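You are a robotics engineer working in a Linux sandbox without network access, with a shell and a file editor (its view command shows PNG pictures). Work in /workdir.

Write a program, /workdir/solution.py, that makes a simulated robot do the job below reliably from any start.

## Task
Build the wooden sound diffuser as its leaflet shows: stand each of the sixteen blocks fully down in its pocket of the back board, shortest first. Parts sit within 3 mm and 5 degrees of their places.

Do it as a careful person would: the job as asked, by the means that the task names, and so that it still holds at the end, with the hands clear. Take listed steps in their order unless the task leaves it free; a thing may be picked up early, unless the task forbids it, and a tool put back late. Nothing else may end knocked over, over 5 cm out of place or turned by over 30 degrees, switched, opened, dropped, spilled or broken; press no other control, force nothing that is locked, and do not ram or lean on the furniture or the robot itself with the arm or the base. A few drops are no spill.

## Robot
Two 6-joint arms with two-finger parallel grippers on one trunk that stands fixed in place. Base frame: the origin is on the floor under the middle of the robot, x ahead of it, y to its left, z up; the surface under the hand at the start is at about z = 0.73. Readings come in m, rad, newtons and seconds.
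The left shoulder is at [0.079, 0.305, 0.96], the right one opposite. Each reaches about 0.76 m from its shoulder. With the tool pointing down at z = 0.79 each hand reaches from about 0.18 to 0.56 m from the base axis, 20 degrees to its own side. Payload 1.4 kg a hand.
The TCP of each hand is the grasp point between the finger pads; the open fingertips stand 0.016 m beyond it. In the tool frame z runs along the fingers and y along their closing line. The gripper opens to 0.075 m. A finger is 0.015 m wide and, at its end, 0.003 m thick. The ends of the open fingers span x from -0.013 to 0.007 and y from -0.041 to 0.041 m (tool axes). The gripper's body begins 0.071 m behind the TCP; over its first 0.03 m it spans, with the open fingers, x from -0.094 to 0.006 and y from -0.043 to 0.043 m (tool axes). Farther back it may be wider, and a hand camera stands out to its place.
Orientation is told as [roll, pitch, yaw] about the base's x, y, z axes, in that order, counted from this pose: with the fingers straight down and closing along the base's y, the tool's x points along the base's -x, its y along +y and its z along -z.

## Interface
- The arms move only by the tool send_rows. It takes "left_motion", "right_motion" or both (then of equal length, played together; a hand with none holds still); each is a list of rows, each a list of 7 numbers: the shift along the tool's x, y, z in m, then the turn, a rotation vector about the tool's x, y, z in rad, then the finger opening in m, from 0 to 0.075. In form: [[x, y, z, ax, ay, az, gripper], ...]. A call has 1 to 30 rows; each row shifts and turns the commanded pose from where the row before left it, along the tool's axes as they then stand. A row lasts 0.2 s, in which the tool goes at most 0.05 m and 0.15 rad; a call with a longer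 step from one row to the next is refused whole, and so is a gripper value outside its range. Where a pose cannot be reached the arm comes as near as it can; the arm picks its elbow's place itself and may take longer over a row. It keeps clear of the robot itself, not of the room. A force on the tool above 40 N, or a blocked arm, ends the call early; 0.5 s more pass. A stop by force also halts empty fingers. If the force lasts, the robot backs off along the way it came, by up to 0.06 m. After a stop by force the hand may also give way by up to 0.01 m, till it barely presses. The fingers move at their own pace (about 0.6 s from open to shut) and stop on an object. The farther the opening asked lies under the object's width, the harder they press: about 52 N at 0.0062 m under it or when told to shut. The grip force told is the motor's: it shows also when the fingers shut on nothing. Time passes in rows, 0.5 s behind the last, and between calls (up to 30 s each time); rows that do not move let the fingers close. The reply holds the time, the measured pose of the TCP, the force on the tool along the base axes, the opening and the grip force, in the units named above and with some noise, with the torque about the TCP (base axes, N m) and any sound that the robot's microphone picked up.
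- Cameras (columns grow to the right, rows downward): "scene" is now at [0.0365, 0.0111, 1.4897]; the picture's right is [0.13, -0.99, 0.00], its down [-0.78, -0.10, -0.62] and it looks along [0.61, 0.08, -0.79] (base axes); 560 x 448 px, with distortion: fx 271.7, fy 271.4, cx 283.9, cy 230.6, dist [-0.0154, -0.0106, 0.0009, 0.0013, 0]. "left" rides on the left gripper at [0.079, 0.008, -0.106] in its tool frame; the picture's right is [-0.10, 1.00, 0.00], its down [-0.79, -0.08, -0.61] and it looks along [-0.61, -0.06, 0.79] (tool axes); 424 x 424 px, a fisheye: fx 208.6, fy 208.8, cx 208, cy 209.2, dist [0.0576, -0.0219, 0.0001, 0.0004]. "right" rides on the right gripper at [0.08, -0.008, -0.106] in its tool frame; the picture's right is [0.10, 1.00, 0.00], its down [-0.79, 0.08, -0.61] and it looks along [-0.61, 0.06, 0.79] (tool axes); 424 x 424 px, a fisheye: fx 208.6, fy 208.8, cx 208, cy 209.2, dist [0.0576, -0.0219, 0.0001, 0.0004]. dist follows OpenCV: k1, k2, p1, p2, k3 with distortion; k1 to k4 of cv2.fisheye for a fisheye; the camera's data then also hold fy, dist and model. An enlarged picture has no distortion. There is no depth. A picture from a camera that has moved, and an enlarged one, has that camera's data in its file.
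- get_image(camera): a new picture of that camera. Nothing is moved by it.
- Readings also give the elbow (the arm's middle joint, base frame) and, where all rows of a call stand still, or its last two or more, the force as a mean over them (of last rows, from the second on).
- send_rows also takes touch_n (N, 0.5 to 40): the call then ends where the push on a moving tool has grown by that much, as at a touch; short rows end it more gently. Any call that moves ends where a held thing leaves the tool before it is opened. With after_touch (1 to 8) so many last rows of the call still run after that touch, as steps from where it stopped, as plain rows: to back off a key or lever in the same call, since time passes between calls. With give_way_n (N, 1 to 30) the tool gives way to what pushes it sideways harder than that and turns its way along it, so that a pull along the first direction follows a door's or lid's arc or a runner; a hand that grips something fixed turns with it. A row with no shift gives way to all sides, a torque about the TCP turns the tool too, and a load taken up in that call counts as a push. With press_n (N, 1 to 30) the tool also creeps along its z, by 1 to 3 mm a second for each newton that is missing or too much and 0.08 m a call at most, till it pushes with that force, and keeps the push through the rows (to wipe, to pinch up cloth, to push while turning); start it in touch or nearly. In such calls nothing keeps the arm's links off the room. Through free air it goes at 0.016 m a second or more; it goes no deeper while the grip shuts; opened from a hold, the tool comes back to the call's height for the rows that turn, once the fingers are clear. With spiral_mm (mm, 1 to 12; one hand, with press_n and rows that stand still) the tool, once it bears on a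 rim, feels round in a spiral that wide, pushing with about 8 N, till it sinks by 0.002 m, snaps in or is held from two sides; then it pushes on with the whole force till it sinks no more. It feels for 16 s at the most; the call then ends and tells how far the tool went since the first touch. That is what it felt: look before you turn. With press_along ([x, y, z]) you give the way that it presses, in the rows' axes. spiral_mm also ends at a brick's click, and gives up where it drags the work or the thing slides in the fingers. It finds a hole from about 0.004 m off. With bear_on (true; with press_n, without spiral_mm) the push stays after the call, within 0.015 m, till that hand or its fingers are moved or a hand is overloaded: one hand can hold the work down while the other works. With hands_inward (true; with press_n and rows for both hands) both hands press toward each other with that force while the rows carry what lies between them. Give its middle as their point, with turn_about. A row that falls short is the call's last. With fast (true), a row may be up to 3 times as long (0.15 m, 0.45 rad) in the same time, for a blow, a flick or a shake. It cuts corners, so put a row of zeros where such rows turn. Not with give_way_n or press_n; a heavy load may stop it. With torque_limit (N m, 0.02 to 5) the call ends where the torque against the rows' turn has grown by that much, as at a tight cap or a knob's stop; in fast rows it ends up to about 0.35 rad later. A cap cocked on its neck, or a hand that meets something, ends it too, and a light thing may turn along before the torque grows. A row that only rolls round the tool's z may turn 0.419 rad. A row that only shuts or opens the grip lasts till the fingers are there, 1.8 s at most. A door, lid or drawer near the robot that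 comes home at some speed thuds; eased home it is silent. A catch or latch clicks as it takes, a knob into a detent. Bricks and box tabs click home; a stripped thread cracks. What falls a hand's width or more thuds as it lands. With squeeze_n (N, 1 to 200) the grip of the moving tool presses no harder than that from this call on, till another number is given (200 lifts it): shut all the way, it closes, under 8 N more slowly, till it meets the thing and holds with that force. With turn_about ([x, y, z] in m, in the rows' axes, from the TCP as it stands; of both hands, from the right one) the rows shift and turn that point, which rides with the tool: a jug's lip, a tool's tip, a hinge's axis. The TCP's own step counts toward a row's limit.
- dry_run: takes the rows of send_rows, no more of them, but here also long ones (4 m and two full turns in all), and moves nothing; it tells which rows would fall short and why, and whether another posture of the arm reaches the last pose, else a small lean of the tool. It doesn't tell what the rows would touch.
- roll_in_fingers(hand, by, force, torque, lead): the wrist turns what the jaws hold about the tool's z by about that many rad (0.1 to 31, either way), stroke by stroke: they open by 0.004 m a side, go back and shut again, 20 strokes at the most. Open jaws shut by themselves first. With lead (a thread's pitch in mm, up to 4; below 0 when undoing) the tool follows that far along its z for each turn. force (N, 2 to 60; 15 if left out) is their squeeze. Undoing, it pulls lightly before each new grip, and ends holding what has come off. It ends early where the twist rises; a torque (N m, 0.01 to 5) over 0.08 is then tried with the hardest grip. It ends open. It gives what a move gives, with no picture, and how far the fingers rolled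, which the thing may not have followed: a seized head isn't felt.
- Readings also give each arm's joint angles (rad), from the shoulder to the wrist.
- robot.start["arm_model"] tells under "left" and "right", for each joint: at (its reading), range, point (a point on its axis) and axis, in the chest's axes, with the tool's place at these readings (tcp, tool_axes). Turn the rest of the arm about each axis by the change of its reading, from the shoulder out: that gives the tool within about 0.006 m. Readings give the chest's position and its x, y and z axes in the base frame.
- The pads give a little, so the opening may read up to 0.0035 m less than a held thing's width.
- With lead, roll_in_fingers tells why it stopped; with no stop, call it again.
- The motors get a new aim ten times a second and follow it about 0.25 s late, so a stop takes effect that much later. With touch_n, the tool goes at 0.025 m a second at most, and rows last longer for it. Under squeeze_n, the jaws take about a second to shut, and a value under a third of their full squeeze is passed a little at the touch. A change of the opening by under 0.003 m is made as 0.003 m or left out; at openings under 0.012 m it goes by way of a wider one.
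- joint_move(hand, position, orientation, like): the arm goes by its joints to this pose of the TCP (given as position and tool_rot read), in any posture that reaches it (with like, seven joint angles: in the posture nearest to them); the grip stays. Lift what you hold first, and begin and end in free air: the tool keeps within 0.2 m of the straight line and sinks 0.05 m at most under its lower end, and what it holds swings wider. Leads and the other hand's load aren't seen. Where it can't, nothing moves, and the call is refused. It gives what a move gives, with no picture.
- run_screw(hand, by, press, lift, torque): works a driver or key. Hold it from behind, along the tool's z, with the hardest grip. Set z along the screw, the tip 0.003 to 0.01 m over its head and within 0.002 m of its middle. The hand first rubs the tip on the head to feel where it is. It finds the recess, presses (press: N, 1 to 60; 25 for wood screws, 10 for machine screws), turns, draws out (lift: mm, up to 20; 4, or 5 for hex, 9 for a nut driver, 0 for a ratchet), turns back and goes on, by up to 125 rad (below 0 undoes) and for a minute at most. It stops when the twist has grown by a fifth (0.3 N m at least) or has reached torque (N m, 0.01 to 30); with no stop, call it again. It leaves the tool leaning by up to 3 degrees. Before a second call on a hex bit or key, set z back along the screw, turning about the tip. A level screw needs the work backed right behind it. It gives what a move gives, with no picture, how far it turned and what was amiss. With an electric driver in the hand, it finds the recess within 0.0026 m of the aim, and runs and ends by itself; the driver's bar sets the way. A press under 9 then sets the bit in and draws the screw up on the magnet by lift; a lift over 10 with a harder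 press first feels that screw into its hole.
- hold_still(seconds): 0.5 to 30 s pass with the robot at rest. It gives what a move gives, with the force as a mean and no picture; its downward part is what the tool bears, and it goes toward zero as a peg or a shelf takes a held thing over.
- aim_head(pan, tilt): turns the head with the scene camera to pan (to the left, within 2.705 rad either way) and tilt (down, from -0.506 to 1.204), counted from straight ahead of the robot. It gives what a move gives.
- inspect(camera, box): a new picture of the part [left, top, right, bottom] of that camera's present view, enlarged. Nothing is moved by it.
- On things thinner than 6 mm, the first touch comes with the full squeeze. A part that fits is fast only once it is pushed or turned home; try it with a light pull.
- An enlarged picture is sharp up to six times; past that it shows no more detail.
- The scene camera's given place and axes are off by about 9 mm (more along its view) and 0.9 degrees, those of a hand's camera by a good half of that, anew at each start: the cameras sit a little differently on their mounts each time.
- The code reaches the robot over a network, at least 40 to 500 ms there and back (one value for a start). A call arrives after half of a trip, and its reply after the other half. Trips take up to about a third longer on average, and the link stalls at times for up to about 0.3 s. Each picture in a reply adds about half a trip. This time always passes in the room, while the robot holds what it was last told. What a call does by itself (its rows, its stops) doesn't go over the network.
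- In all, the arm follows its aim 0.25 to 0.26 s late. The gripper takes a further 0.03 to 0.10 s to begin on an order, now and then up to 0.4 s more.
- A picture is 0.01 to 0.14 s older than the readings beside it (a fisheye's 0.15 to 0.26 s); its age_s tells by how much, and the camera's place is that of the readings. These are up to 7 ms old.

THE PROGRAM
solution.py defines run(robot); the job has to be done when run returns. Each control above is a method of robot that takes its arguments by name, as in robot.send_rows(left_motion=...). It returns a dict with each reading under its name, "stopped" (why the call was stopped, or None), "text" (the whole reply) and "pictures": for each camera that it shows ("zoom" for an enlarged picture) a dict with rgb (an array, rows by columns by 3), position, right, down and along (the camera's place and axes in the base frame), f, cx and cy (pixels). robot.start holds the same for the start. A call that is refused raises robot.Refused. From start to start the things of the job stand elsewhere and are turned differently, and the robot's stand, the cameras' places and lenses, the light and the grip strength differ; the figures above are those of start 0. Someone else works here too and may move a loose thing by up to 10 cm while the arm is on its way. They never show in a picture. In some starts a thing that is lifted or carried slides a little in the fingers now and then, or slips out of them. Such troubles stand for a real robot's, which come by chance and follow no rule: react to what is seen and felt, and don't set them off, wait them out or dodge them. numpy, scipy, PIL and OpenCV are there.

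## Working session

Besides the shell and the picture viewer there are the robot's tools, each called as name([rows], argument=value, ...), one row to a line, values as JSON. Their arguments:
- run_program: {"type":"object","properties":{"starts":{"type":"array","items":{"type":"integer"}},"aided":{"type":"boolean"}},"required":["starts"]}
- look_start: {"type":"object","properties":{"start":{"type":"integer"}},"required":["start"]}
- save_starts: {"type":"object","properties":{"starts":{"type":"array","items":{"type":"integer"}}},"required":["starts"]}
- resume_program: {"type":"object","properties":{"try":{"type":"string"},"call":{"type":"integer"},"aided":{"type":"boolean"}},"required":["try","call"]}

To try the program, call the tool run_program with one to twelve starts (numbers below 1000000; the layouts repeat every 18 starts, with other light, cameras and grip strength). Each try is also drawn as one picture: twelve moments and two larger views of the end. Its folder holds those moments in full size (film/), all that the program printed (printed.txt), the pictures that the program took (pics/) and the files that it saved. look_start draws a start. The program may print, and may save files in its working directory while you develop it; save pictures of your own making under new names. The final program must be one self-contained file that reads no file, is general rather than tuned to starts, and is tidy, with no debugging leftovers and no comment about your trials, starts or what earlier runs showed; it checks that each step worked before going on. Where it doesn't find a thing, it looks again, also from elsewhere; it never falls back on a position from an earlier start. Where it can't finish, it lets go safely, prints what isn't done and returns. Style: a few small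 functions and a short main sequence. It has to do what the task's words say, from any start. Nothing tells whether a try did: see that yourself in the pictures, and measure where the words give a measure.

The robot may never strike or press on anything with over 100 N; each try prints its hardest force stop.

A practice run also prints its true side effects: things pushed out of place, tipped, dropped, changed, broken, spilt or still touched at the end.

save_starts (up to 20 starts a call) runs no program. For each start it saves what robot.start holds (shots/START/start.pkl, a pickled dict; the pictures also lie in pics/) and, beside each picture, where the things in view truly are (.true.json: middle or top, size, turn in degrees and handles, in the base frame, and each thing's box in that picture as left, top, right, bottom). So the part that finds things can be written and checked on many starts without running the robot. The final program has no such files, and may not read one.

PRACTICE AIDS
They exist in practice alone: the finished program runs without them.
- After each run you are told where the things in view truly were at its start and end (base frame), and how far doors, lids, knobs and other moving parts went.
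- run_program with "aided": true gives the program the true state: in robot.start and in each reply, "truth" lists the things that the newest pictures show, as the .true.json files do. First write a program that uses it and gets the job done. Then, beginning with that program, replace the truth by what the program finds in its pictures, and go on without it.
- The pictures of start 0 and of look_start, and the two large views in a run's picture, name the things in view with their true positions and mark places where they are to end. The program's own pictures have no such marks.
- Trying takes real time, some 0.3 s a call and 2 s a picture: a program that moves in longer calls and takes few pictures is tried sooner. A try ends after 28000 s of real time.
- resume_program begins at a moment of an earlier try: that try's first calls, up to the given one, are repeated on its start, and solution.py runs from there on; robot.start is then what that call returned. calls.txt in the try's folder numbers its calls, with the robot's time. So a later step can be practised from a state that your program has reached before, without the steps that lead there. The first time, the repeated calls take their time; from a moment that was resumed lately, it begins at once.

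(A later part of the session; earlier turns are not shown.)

```bash
cd /workdir && ls dev runs && cat runs/007_start4/dry.txt | head -60
```

```text
dev:
a1.py
a2.py
a3.py
a4.py
a5.py
a6.py
a7.py
a8.py
arm1.py
cal0.pkl
ex_common.py
grip.py
grip2.py
kin.py
m0.png
m1.png
m2.png
mont.py
plot.py
vis0.py
z.png
z2.png

runs:
002_start0
003_start0
004_start0
005_start0
006_start0
007_start16
007_start3
007_start4
007_start9
-0.05 0.76 0 0 right hand would fall short: row 16, 17 (row 16: the arm would meet the robot's body; short by 0.011 m and 0.0 rad; no clear posture reaches the last pose from here)
-0.05 0.76 0 20 right hand would fall short: row 5, 6, 7, 8, 9, 10, 11, 12, 13, 14, 15, 16, 17 (row 5: the arm would meet the robot's body; short by 0.034 m and 0.0 rad; no clear posture reaches the last pose from here)
-0.05 0.76 45 0 right hand would fall short: row 11, 12, 13, 14, 15, 16, 17 (row 11: the arm would meet the robot's body; short by 0.004 m and 0.0 rad; no clear posture reaches the last pose from here)
-0.05 0.76 90 0 right hand would fall short: row 10, 11, 12, 13, 14, 15, 16, 17 (row 10: the arm would meet the robot's body; short by 0.008 m and 0.0 rad; no clear posture reaches the last pose from here)
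-0.05 0.76 135 0 right hand would fall short: row 5, 6, 7, 8, 9, 10, 11, 12, 13, 14, 15, 16, 17 (row 5: the arm would meet the robot's body; short by 0.004 m and 0.0 rad; no clear posture reaches the last pose from here)
-0.05 0.76 -45 0 right hand would fall short: row 12, 13, 14, 15, 16, 17 (row 12: the arm would meet the robot's body; short by 0.012 m and 0.0 rad; no clear posture reaches the last pose from here)
-0.05 0.76 90 20 right hand would fall short: row 10, 11, 12, 13, 14, 15, 16, 17 (row 10: the arm would meet the robot's body; short by 0.008 m and 0.0 rad; no clear posture reaches the last pose from here)
-0.05 0.76 135 20 right hand would fall short: row 7, 8, 9, 10, 11, 12, 13, 14, 15, 16, 17 (row 7: the arm would meet the robot's body; short by 0.006 m and 0.0 rad; no clear posture reaches the last pose from here)
-0.05 0.82 0 0 right hand would fall short: row 16, 17 (row 16: the arm would meet the robot's body; short by 0.011 m and 0.0 rad; no clear posture reaches the last pose from here)
-0.05 0.82 0 20 right hand would fall short: row 14, 15, 16, 17 (row 14: the arm would meet the robot's body; short by 0.005 m and 0.0 rad; no clear posture reaches the last pose from here)
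-0.05 0.82 45 0 right hand would fall short: row 12, 13, 14, 15, 16, 17 (row 12: the arm would meet the robot's body; short by 0.009 m and 0.0 rad; no clear posture reaches the last pose from here)
-0.05 0.82 90 0 right hand would fall short: row 11, 12, 13, 14, 15, 16, 17 (row 11: the arm would meet the robot's body; short by 0.01 m and 0.0 rad; no clear posture reaches the last pose from here)
-0.05 0.82 135 0 right hand would fall short: row 9, 10, 11, 12, 13, 14, 15, 16, 17 (row 9: the arm would meet the robot's body; short by 0.012 m and 0.0 rad; no clear posture reaches the last pose from here)
-0.05 0.82 -45 0 right hand would fall short: row 12, 13, 14, 15, 16, 17 (row 12: the arm would meet the robot's body; short by 0.009 m and 0.0 rad; no clear posture reaches the last pose from here)
-0.05 0.82 90 20 right hand would fall short: row 11, 12, 13, 14, 15, 16, 17 (row 11: the arm would meet the robot's body; short by 0.012 m and 0.0 rad; no clear posture reaches the last pose from here)
-0.05 0.82 135 20 right hand would fall short: row 11, 12, 13, 14, 15, 16, 17 (row 11: the arm would meet the robot's body; short by 0.011 m and 0.0 rad; no clear posture reaches the last pose from here)
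-0.05 0.88 0 0 every row is in reach
-0.05 0.88 0 20 every row is in reach
-0.05 0.88 45 0 every row is in reach
-0.05 0.88 90 0 every row is in reach
-0.05 0.88 135 0 every row is in reach
-0.05 0.88 -45 0 every row is in reach
-0.05 0.88 90 20 every row is in reach
-0.05 0.88 135 20 every row is in reach
-0.2 0.76 0 0 right hand would fall short: row 14, 15, 16, 17 (row 14: the arm would meet the robot's body; short by 0.012 m and 0.0 rad; no clear posture reaches the last pose from here)
-0.2 0.76 0 20 right hand would fall short: row 5, 6, 7, 8, 9, 10, 11, 12, 13, 14, 15, 16, 17 (row 5: the arm would meet the robot's body; short by 0.034 m and 0.0 rad; no clear posture reaches the last pose from here)
-0.2 0.76 45 0 right hand would fall short: row 11, 12, 13, 14, 15, 16, 17 (row 11: the arm would meet the robot's body; short by 0.004 m and 0.0 rad; no clear posture reaches the last pose from here)
-0.2 0.76 90 0 right hand would fall short: row 10, 11, 12, 13, 14, 15, 16, 17 (row 10: the arm would meet the robot's body; short by 0.008 m and 0.0 rad; no clear posture reaches the last pose from here)
-0.2 0.76 135 0 right hand would fall short: row 5, 6, 7, 8, 9, 10, 11, 12, 13, 14, 15, 16, 17 (row 5: the arm would meet the robot's body; short by 0.004 m and 0.0 rad; no clear posture reaches the last pose from here)
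-0.2 0.76 -45 0 right hand would fall short: row 12, 13, 14, 15, 16, 17 (row 12: the arm would meet the robot's body; short by 0.012 m and 0.0 rad; no clear posture reaches the last pose from here)
-0.2 0.76 90 20 right hand would fall short: row 10, 11, 12, 13, 14, 15, 16, 17 (row 10: the arm would meet the robot's body; short by 0.008 m and 0.0 rad; no clear posture reaches the last pose from here)
-0.2 0.76 135 20 right hand would fall short: row 7, 8, 9, 10, 11, 12, 13, 14, 15, 16, 17 (row 7: the arm would meet the robot's body; short by 0.006 m and 0.0 rad; no clear posture reaches the last pose from here)
-0.2 0.82 0 0 right hand would fall short: row 16, 17 (row 16: the arm would meet the robot's body; short by 0.01 m and 0.0 rad; no clear posture reaches the last pose from here)
-0.2 0.82 0 20 right hand would fall short: row 13, 14, 15, 16, 17 (row 13: the arm would meet the robot's body; short by 0.012 m and 0.0 rad; no clear posture reaches the last pose from here)
-0.2 0.82 45 0 right hand would fall short: row 12, 13, 14, 15, 16, 17 (row 12: the arm would meet the robot's body; short by 0.009 m and 0.0 rad; no clear posture reaches the last pose from here)
-0.2 0.82 90 0 right hand would fall short: row 11, 12, 13, 14, 15, 16, 17 (row 11: the arm would meet the robot's body; short by 0.01 m and 0.0 rad; no clear posture reaches the last pose from here)
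-0.2 0.82 135 0 right hand would fall short: row 8, 9, 10, 11, 12, 13, 14, 15, 16, 17 (row 8: the arm would meet the robot's body; short by 0.004 m and 0.0 rad; no clear posture reaches the last pose from here)
-0.2 0.82 -45 0 right hand would fall short: row 12, 13, 14, 15, 16, 17 (row 12: the arm would meet the robot's body; short by 0.008 m and 0.0 rad; no clear posture reaches the last pose from here)
-0.2 0.82 90 20 right hand would fall short: row 11, 12, 13, 14, 15, 16, 17 (row 11: the arm would meet the robot's body; short by 0.012 m and 0.0 rad; no clear posture reaches the last pose from here)
-0.2 0.82 135 20 right hand would fall short: row 11, 12, 13, 14, 15, 16, 17 (row 11: the arm would meet the robot's body; short by 0.011 m and 0.0 rad; no clear posture reaches the last pose from here)
-0.2 0.88 0 0 every row is in reach
-0.2 0.88 0 20 every row is in reach
-0.2 0.88 45 0 right hand would fall short: row 14, 15, 16, 17 (row 14: the arm would meet the robot's body; short by 0.007 m and 0.0 rad; no clear posture reaches the last pose from here; it does with the tool turned by [-0.192, 0.192, 0.0] rad about the base axes)
-0.2 0.88 90 0 every row is in reach
-0.2 0.88 135 0 every row is in reach
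-0.2 0.88 -45 0 every row is in reach
-0.2 0.88 90 20 every row is in reach
-0.2 0.88 135 20 every row is in reach
```

```bash
cd /workdir && cat dev/vis0.py && cat dev/arm1.py && cat solution.py
```

```text
import numpy as np, cv2, itertools
from scipy.spatial.transform import Rotation as Rot
np.set_printoptions(precision=4,suppress=True,linewidth=200)
def frame(p=(0,0,0),R=np.eye(3)):
    M=np.eye(4); M[:3,:3]=R; M[:3,3]=p; return M
def twist(v): return frame(v[:3],Rot.from_rotvec(v[3:]).as_matrix())
def untwist(M): return np.r_[M[:3,3],Rot.from_matrix(M[:3,:3]).as_rotvec()]
def apply(M,P): return P@M[:3,:3].T+M[:3,3]
inv=np.linalg.inv
def yawed(p,a): return twist(np.r_[p,0,0,a])
class View:
    def __init__(s,pic):
        s.raw=pic['rgb']; s.rgb=cv2.GaussianBlur(pic['rgb'].astype(np.float32),(0,0),0.7)
        s.f=pic['f']; s.c=np.array([pic['cx'],pic['cy']])
        s.pose=frame(pic['position'],Rot.from_matrix(np.column_stack([pic['right'],pic['down'],pic['along']])).as_matrix())
    def px(s,P): return s.c+s.f*P[...,:2]/np.maximum(P[...,2:],1e-3)
    def sample(s,uv):
        u=uv.reshape(len(uv),-1,2).astype(np.float32)
        return cv2.remap(s.rgb,u,None,cv2.INTER_LINEAR,borderMode=cv2.BORDER_REPLICATE).reshape(*uv.shape[:-1],3)
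def box_edges(half):
    C=np.array(list(itertools.product((-1,1),repeat=3)))
    return np.array([(a,b) for a,b in itertools.combinations(C,2) if (a!=b).sum()==1])*half
def square(c,h,z):
    P=np.array([(-h,-h,z),(h,-h,z),(h,h,z),(-h,h,z)])+[*c,0]
    return np.stack([P,np.roll(P,-1,0)],1)
def pieces(E,n):
    t=(np.arange(n)[:,None]+[0.15,0.85])/n
    return (E[:,None,None,0]+t[None,:,:,None]*(E[:,None,None,1]-E[:,None,None,0])).reshape(-1,2,3)
def hidden(P,boxes):
    out=np.zeros(P.shape[:-1],bool)
    for M,half in boxes:
        o=inv(M)[:3,3]; d=P@M[:3,:3]+1e-12
        a,b=(-half-o)/d,(half-o)/d
        near,far=np.minimum(a,b).max(-1),np.maximum(a,b).min(-1)
        out|=(near<far)&(near<1)&(far>0)
    return out
FINGER=[(0.016,0.002,-0.013,0.004),(0.002,-0.016,-0.033,0.010),(-0.016,-0.03,-0.053,0.018),(-0.03,-0.045,-0.08,0.032),(-0.045,-0.07,-0.097,0.036)]
def hand_boxes(gap):
    B=[(frame([(x+0.008)/2,s*(gap+t)/2,(z0+z1)/2]),np.array([0.008-x,t,z0-z1])/2) for z0,z1,x,t in FINGER for s in(-1,1)]
    return B+[(frame([-0.044,0,-0.085]),np.array([0.052,0.045,0.025]))]
def measure(v,Pc,reach,sign=None):
    uv=v.px(Pc); t=uv[:,1]-uv[:,0]; n=np.stack([-t[:,1],t[:,0]],1)/np.linalg.norm(t,axis=1)[:,None]
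    r=int(np.ceil(reach))+2; off=np.arange(-r,r+1)
    base=uv[:,None,0]+np.linspace(0,1,7)[None,:,None]*t[:,None]
    prof=v.sample(base[:,:,None]+off[None,None,:,None]*n[:,None,None]).mean(1)
    g=(prof[:,2:]-prof[:,:-2])/np.sqrt(prof[:,2:]+prof[:,:-2]+30)
    s=np.linalg.norm(g,axis=2); off=off[1:-1]
    if sign is not None: s=np.where(g.sum(2)*sign[:,None]>=0,s,0.1*s)
    peak=(s[:,1:-1]>=s[:,:-2])&(s[:,1:-1]>s[:,2:])
    sc=peak*np.minimum(s[:,1:-1],2+0.2*s[:,1:-1])*np.exp(-0.5*(off[1:-1]/(0.6*reach))**2)
    k=sc.argmax(1)+1; i=np.arange(len(k)); a,b,c=s[i,k-1],s[i,k],s[i,k+1]
    d=off[k]+np.clip(0.5*(a-c)/np.minimum(a-2*b+c,-1e-6),-.5,.5)
    return n,uv.mean(1)+d[:,None]*n,b*(sc.max(1)>0)
def visible(v,Pc,boxes):
    uv=v.px(Pc); H,W=v.rgb.shape[:2]
    return ((uv>3)&(uv<[W-4,H-4])&(Pc[...,2:]>0.02)).all((1,2))&~hidden(Pc,boxes).any(1)&(np.linalg.norm(uv[:,1]-uv[:,0],axis=1)>1.5)
def fit(v,P,M,boxes,sig,reaches,sign=None,own=[]):
    M0=M
    for reach in reaches:
        ok=visible(v,apply(M,P),boxes+[(M@B,h) for B,h in own])
        if ok.sum()<4: return M,0,0
        n,tg,st=measure(v,apply(M,P[ok]),reach,None if sign is None else sign[ok]); Q=P[ok].mean(1)
        for it in range(4):
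            Pc=apply(M,Q); r=((tg-v.px(Pc))*n).sum(1)
            a=np.c_[n,-(n*Pc[:,:2]).sum(1)/Pc[:,2]]*v.f/Pc[:,2:]@M[:3,:3]
            J=np.c_[a,np.cross(Q,a)]; sd=max(0.5,reach/4)
            w=np.minimum(st/1.0,1)**2/sd**2/(1+(r/sd)**2/2)
            W=np.diag(1/np.array(sig)**2)
            M=M@twist(np.linalg.solve(J.T*w@J+W,J.T@(w*r)+W@untwist(inv(M)@M0)))
    return M,((np.abs(r)<1.0)&(st>0.4)).mean(),ok.sum()
def draw(v,items,sc=2):
    im=cv2.resize((255*(v.raw/255.)**0.7).astype(np.uint8),None,fx=sc,fy=sc,interpolation=cv2.INTER_CUBIC)
    for Pc,col in items:
        for a,b in (v.px(Pc)+0.5)*sc-0.5: cv2.line(im,tuple((a*16).astype(int)),tuple((b*16).astype(int)),col,1,cv2.LINE_AA,4)
    return im[...,::-1]
def board_model(pitch=0.046,w=0.042,outer=0.106):
    E=np.concatenate([square(((i-1.5)*pitch,(j-1.5)*pitch),w/2,0) for i in range(4) for j in range(4)])
    P=np.concatenate([pieces(E,3),pieces(square((0,0),outer,0),12)])
    return P,np.r_[np.ones(len(E)*3),np.zeros(48)]
def truth_boxes(things): return [(yawed(t['centre'],np.radians(t['yaw'])),np.array(t['size'])/2) for t in things]
import numpy as np, cv2, itertools, pickle
from scipy.spatial.transform import Rotation as Rot
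np.set_printoptions(precision=1,suppress=True,linewidth=200)
inv=np.linalg.inv
def frame(p=(0,0,0),rv=(0,0,0)):
    M=np.eye(4); M[:3,:3]=Rot.from_rotvec(rv).as_matrix(); M[:3,3]=p; return M
def twist(v): return frame(v[:3],v[3:])
def untwist(M): return np.r_[M[:3,3],Rot.from_matrix(M[:3,:3]).as_rotvec()]
def apply(M,P): return P@M[:3,:3].T+M[:3,3]
DOWN=frame(rv=(0,np.pi,0))
LINKS=np.array([(0,0,0),(0.02,0,0),(0,0,0.264),(0.245,0,0.06),(0,0,-0.074),(0,0,0)])
AXES=np.eye(3)[[2,1,1,1,0,2]]
TOOL=frame((-0.044,0,-0.1663))@DOWN
def ori(p,yaw,lean): return frame(p,(0,0,np.radians(yaw)))@frame(rv=(0,-np.radians(lean),0))@DOWN
class Arm:
    def __init__(s,robot,name):
        s.robot,s.name=robot,name; s.root=np.array([0.06,0.3 if name=='left' else -0.3,0.96]); s.gap=0.075
        s.read(robot.start); s.cmd=s.fk(s.q); s.lag=np.array([[-1],[1]])*np.array([.008,.015,.014,.010,.009,.011]); s.log=[]
    def fk(s,q,jac=False):
        M=frame(s.root); A=[]
        for l,a,x in zip(LINKS,AXES,q):
            M=M@frame(l,a*x); A.append((M[:3,:3]@a,M[:3,3]))
        M=M@TOOL
        return np.array([[*np.cross(a,M[:3,3]-p),*a] for a,p in A]).T if jac else M
    def ik(s,M):
        W=M@inv(TOOL); x,y,z=W[:3,3]-s.root; q0=np.arctan2(y,x)
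        pitch,q4,q5=(Rot.from_rotvec([0,0,-q0])*Rot.from_matrix(W[:3,:3])).as_euler('YXZ')
        r,h=np.hypot(x,y)-0.02+0.074*np.sin(pitch),z+0.074*np.cos(pitch); a,b=0.264,np.hypot(.245,.06)
        e=np.arccos(np.clip((r*r+h*h-a*a-b*b)/(2*a*b),-1,1))
        q1=np.arctan2(r,h)-np.arctan2(b*np.sin(e),a+b*np.cos(e)); q2=e-np.arctan2(.245,.06)
        return np.array([q0,q1,q2,pitch-q1-q2,q4,q5])
    def read(s,r):
        s.r=r; M=frame(r[s.name+'_position'],Rot.from_euler('xyz',r[s.name+'_tool_rot']).as_rotvec())@DOWN
        s.q=s.ik(M); s.pose=M
    def send(s,qs,**k):
        rows=[]
        for q in qs:
            M=s.fk(q); rows.append([*map(float,untwist(inv(s.cmd)@M)),s.gap]); s.cmd=M
        for i in range(0,len(rows),30): s.read(s.robot.send_rows(**{s.name+'_motion':rows[i:i+30]},**k))
        s.log.append((s.ik(s.cmd),s.q,s.r[s.name+'_force'],s.r[s.name+'_torque']))
        if s.r['stopped']: print('STOP',s.r['stopped'])
    def go(s,M,speed=1.0,rest=3):
        q0,q1=s.q,s.ik(M); d=untwist(inv(s.fk(q0))@M)
        n=int(np.ceil(max(np.linalg.norm(d[:3])/0.03,np.linalg.norm(d[3:])/0.1)/speed+1e-9))
        way=(q1>q0).astype(int); lag=s.lag[way,range(6)]
        s.send([q0+lag]*(n>1)+[q0+(q1-q0)*(i+1)/n+lag for i in range(n)]+[q1+lag]*rest)
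        new=q1+lag-s.q
        s.lag[way,range(6)]=np.clip(new,lag-0.004,lag+0.004)
        e=np.r_[(s.pose-M)[:3,3]*1e3,np.degrees(Rot.from_matrix(s.pose[:3,:3]@M[:3,:3].T).as_rotvec())]
        print('%.1f'%s.r['time'],'err',e,'qerr',(s.q-q1)*1e3,'lag',new*1e3)
import numpy as np, cv2, itertools, pickle
from scipy.spatial.transform import Rotation as Rot
np.set_printoptions(precision=1,suppress=True,linewidth=200)
inv=np.linalg.inv
def frame(p=(0,0,0),rv=(0,0,0)):
    M=np.eye(4); M[:3,:3]=Rot.from_rotvec(rv).as_matrix(); M[:3,3]=p; return M
def twist(v): return frame(v[:3],v[3:])
def untwist(M): return np.r_[M[:3,3],Rot.from_matrix(M[:3,:3]).as_rotvec()]
def apply(M,P): return P@M[:3,:3].T+M[:3,3]
DOWN=frame(rv=(0,np.pi,0))
LINKS=np.array([(0,0,0),(0.02,0,0),(0,0,0.264),(0.245,0,0.06),(0,0,-0.074),(0,0,0)])
AXES=np.eye(3)[[2,1,1,1,0,2]]
TOOL=frame((-0.044,0,-0.1663))@DOWN
def ori(p,yaw,lean): return frame(p,(0,0,np.radians(yaw)))@frame(rv=(0,-np.radians(lean),0))@DOWN
class Arm:
    def __init__(s,robot,name):
        s.robot,s.name=robot,name; s.root=np.array([0.06,0.3 if name=='left' else -0.3,0.96]); s.gap=0.075
        s.read(robot.start); s.cmd=s.fk(s.q); s.lag=np.array([[-1],[1]])*np.array([.008,.015,.014,.010,.009,.011]); s.log=[]
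    def fk(s,q,jac=False):
        M=frame(s.root); A=[]
        for l,a,x in zip(LINKS,AXES,q):
            M=M@frame(l,a*x); A.append((M[:3,:3]@a,M[:3,3]))
        M=M@TOOL
        return np.array([[*np.cross(a,M[:3,3]-p),*a] for a,p in A]).T if jac else M
    def ik(s,M):
        W=M@inv(TOOL); x,y,z=W[:3,3]-s.root; q0=np.arctan2(y,x)
        pitch,q4,q5=(Rot.from_rotvec([0,0,-q0])*Rot.from_matrix(W[:3,:3])).as_euler('YXZ')
        r,h=np.hypot(x,y)-0.02+0.074*np.sin(pitch),z+0.074*np.cos(pitch); a,b=0.264,np.hypot(.245,.06)
        e=np.arccos(np.clip((r*r+h*h-a*a-b*b)/(2*a*b),-1,1))
        q1=np.arctan2(r,h)-np.arctan2(b*np.sin(e),a+b*np.cos(e)); q2=e-np.arctan2(.245,.06)
        return np.array([q0,q1,q2,pitch-q1-q2,q4,q5])
    def read(s,r):
        s.r=r; M=frame(r[s.name+'_position'],Rot.from_euler('xyz',r[s.name+'_tool_rot']).as_rotvec())@DOWN
        s.q=s.ik(M); s.pose=M
    def send(s,qs,**k):
        rows=[]
        for q in qs:
            M=s.fk(q); rows.append([*map(float,untwist(inv(s.cmd)@M)),s.gap]); s.cmd=M
        for i in range(0,len(rows),30): s.read(s.robot.send_rows(**{s.name+'_motion':rows[i:i+30]},**k))
        s.log.append((s.ik(s.cmd),s.q,s.r[s.name+'_force'],s.r[s.name+'_torque']))
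        if s.r['stopped']: print('STOP',s.r['stopped'])
    def go(s,M,speed=1.0,rest=3):
        q0,q1=s.q,s.ik(M); d=untwist(inv(s.fk(q0))@M)
        n=int(np.ceil(max(np.linalg.norm(d[:3])/0.03,np.linalg.norm(d[3:])/0.1)/speed+1e-9))
        way=(q1>q0).astype(int); lag=s.lag[way,range(6)]
        s.send([q0+lag]*(n>1)+[q0+(q1-q0)*(i+1)/n+lag for i in range(n)]+[q1+lag]*rest)
        new=q1+lag-s.q
        s.lag[way,range(6)]=np.clip(new,lag-0.004,lag+0.004)
        e=np.r_[(s.pose-M)[:3,3]*1e3,np.degrees(Rot.from_matrix(s.pose[:3,:3]@M[:3,:3].T).as_rotvec())]
        print('%.1f'%s.r['time'],'err',e,'qerr',(s.q-q1)*1e3,'lag',new*1e3)
def proj(p,X):
    d=np.array(X)-p['position']; return p['cx']+p['f']*d@p['right']/(d@p['along']), p['cy']+p['f']*d@p['down']/(d@p['along'])
def run(robot):
    R=Arm(robot,'right'); L=Arm(robot,'left')
    L.go(ori([.27,.45,1.0],20,0),rest=0); R.go(ori([.25,-.52,1.0],-30,0),rest=0)
    robot.aim_head(pan=-0.1,tilt=1.0)
    p=robot.get_image(camera='scene')['pictures']['scene']
    for X,w in [([.45,-.07,.78],150),([.44,.1,.75],85),([.44,-.22,.75],85),([.72,-.05,.85],90)]:
        u,v=proj(p,X); robot.inspect(camera='scene',box=[int(u-w),int(v-w*.8),int(u+w),int(v+w*.8)])
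    if robot.start['head pan, tilt'][0]<-0.3:
        with open('dry.txt','w') as f:
            for y in (-.05,-.2):
              for z in (.76,.82,.88):
                for yaw,lean in [(0,0),(0,20),(45,0),(90,0),(135,0),(-45,0),(90,20),(135,20)]:
                    A=ori([.33,y,z],yaw,lean); q0,q1=R.q,R.ik(A); Ms=[R.fk(q0+(q1-q0)*t) for t in (.25,.5,.75,1)]+[ori([x,y,z],yaw,lean) for x in np.arange(.27,.14,-.01)]
                    rows=[[*map(float,untwist(inv(a)@b)),.06] for a,b in zip([R.cmd]+Ms,Ms)]
                    print(y,z,yaw,lean,robot.dry_run(right_motion=rows)['text'],file=f)
```

```bash
cd /workdir && ls runs/007_start4/pics runs/007_start16/pics && python3 dev/mont.py dev/m0.png 2 1.3 runs/007_start{4,16,3,9}/pics/*_scene.png 2>&1 | tail -2; cat dev/mont.py
```

```text
runs/007_start16/pics:
000_left.json
000_left.png
000_right.json
000_right.png
000_scene.json
000_scene.png
005_scene.json
005_scene.png
006_zoom.json
006_zoom.png
007_zoom.json
007_zoom.png
008_zoom.json
008_zoom.png
009_zoom.json
009_zoom.png

runs/007_start4/pics:
000_left.json
000_left.png
000_right.json
000_right.png
000_scene.json
000_scene.png
005_scene.json
005_scene.png
006_zoom.json
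006_zoom.png
007_zoom.json
007_zoom.png
008_zoom.json
008_zoom.png
009_zoom.json
009_zoom.png
import sys
from PIL import Image
out=sys.argv[1]; cols=int(sys.argv[2]); sc=float(sys.argv[3]); ims=[Image.open(f).convert('RGB') for f in sys.argv[4:]]
w=int(max(i.width for i in ims)*sc); h=int(max(i.height for i in ims)*sc)
W=Image.new('RGB',(w*cols,h*((len(ims)+cols-1)//cols)))
for k,i in enumerate(ims): W.paste(i.resize((int(i.width*sc),int(i.height*sc)),Image.LANCZOS),(w*(k%cols),h*(k//cols)))
W.save(out)
```

```bash
cd /workdir && python3 dev/mont.py dev/m0.png 2 1.5 runs/007_start{4,16,3,9}/pics/005_scene.png; python3 dev/mont.py dev/m1.png 2 1.5 runs/007_start{4,16,3,9}/pics/006_zoom.png; python3 dev/mont.py dev/m2.png 2 1.5 runs/007_start{4,16,3,9}/pics/009_zoom.png
```

```text
(no output)
```

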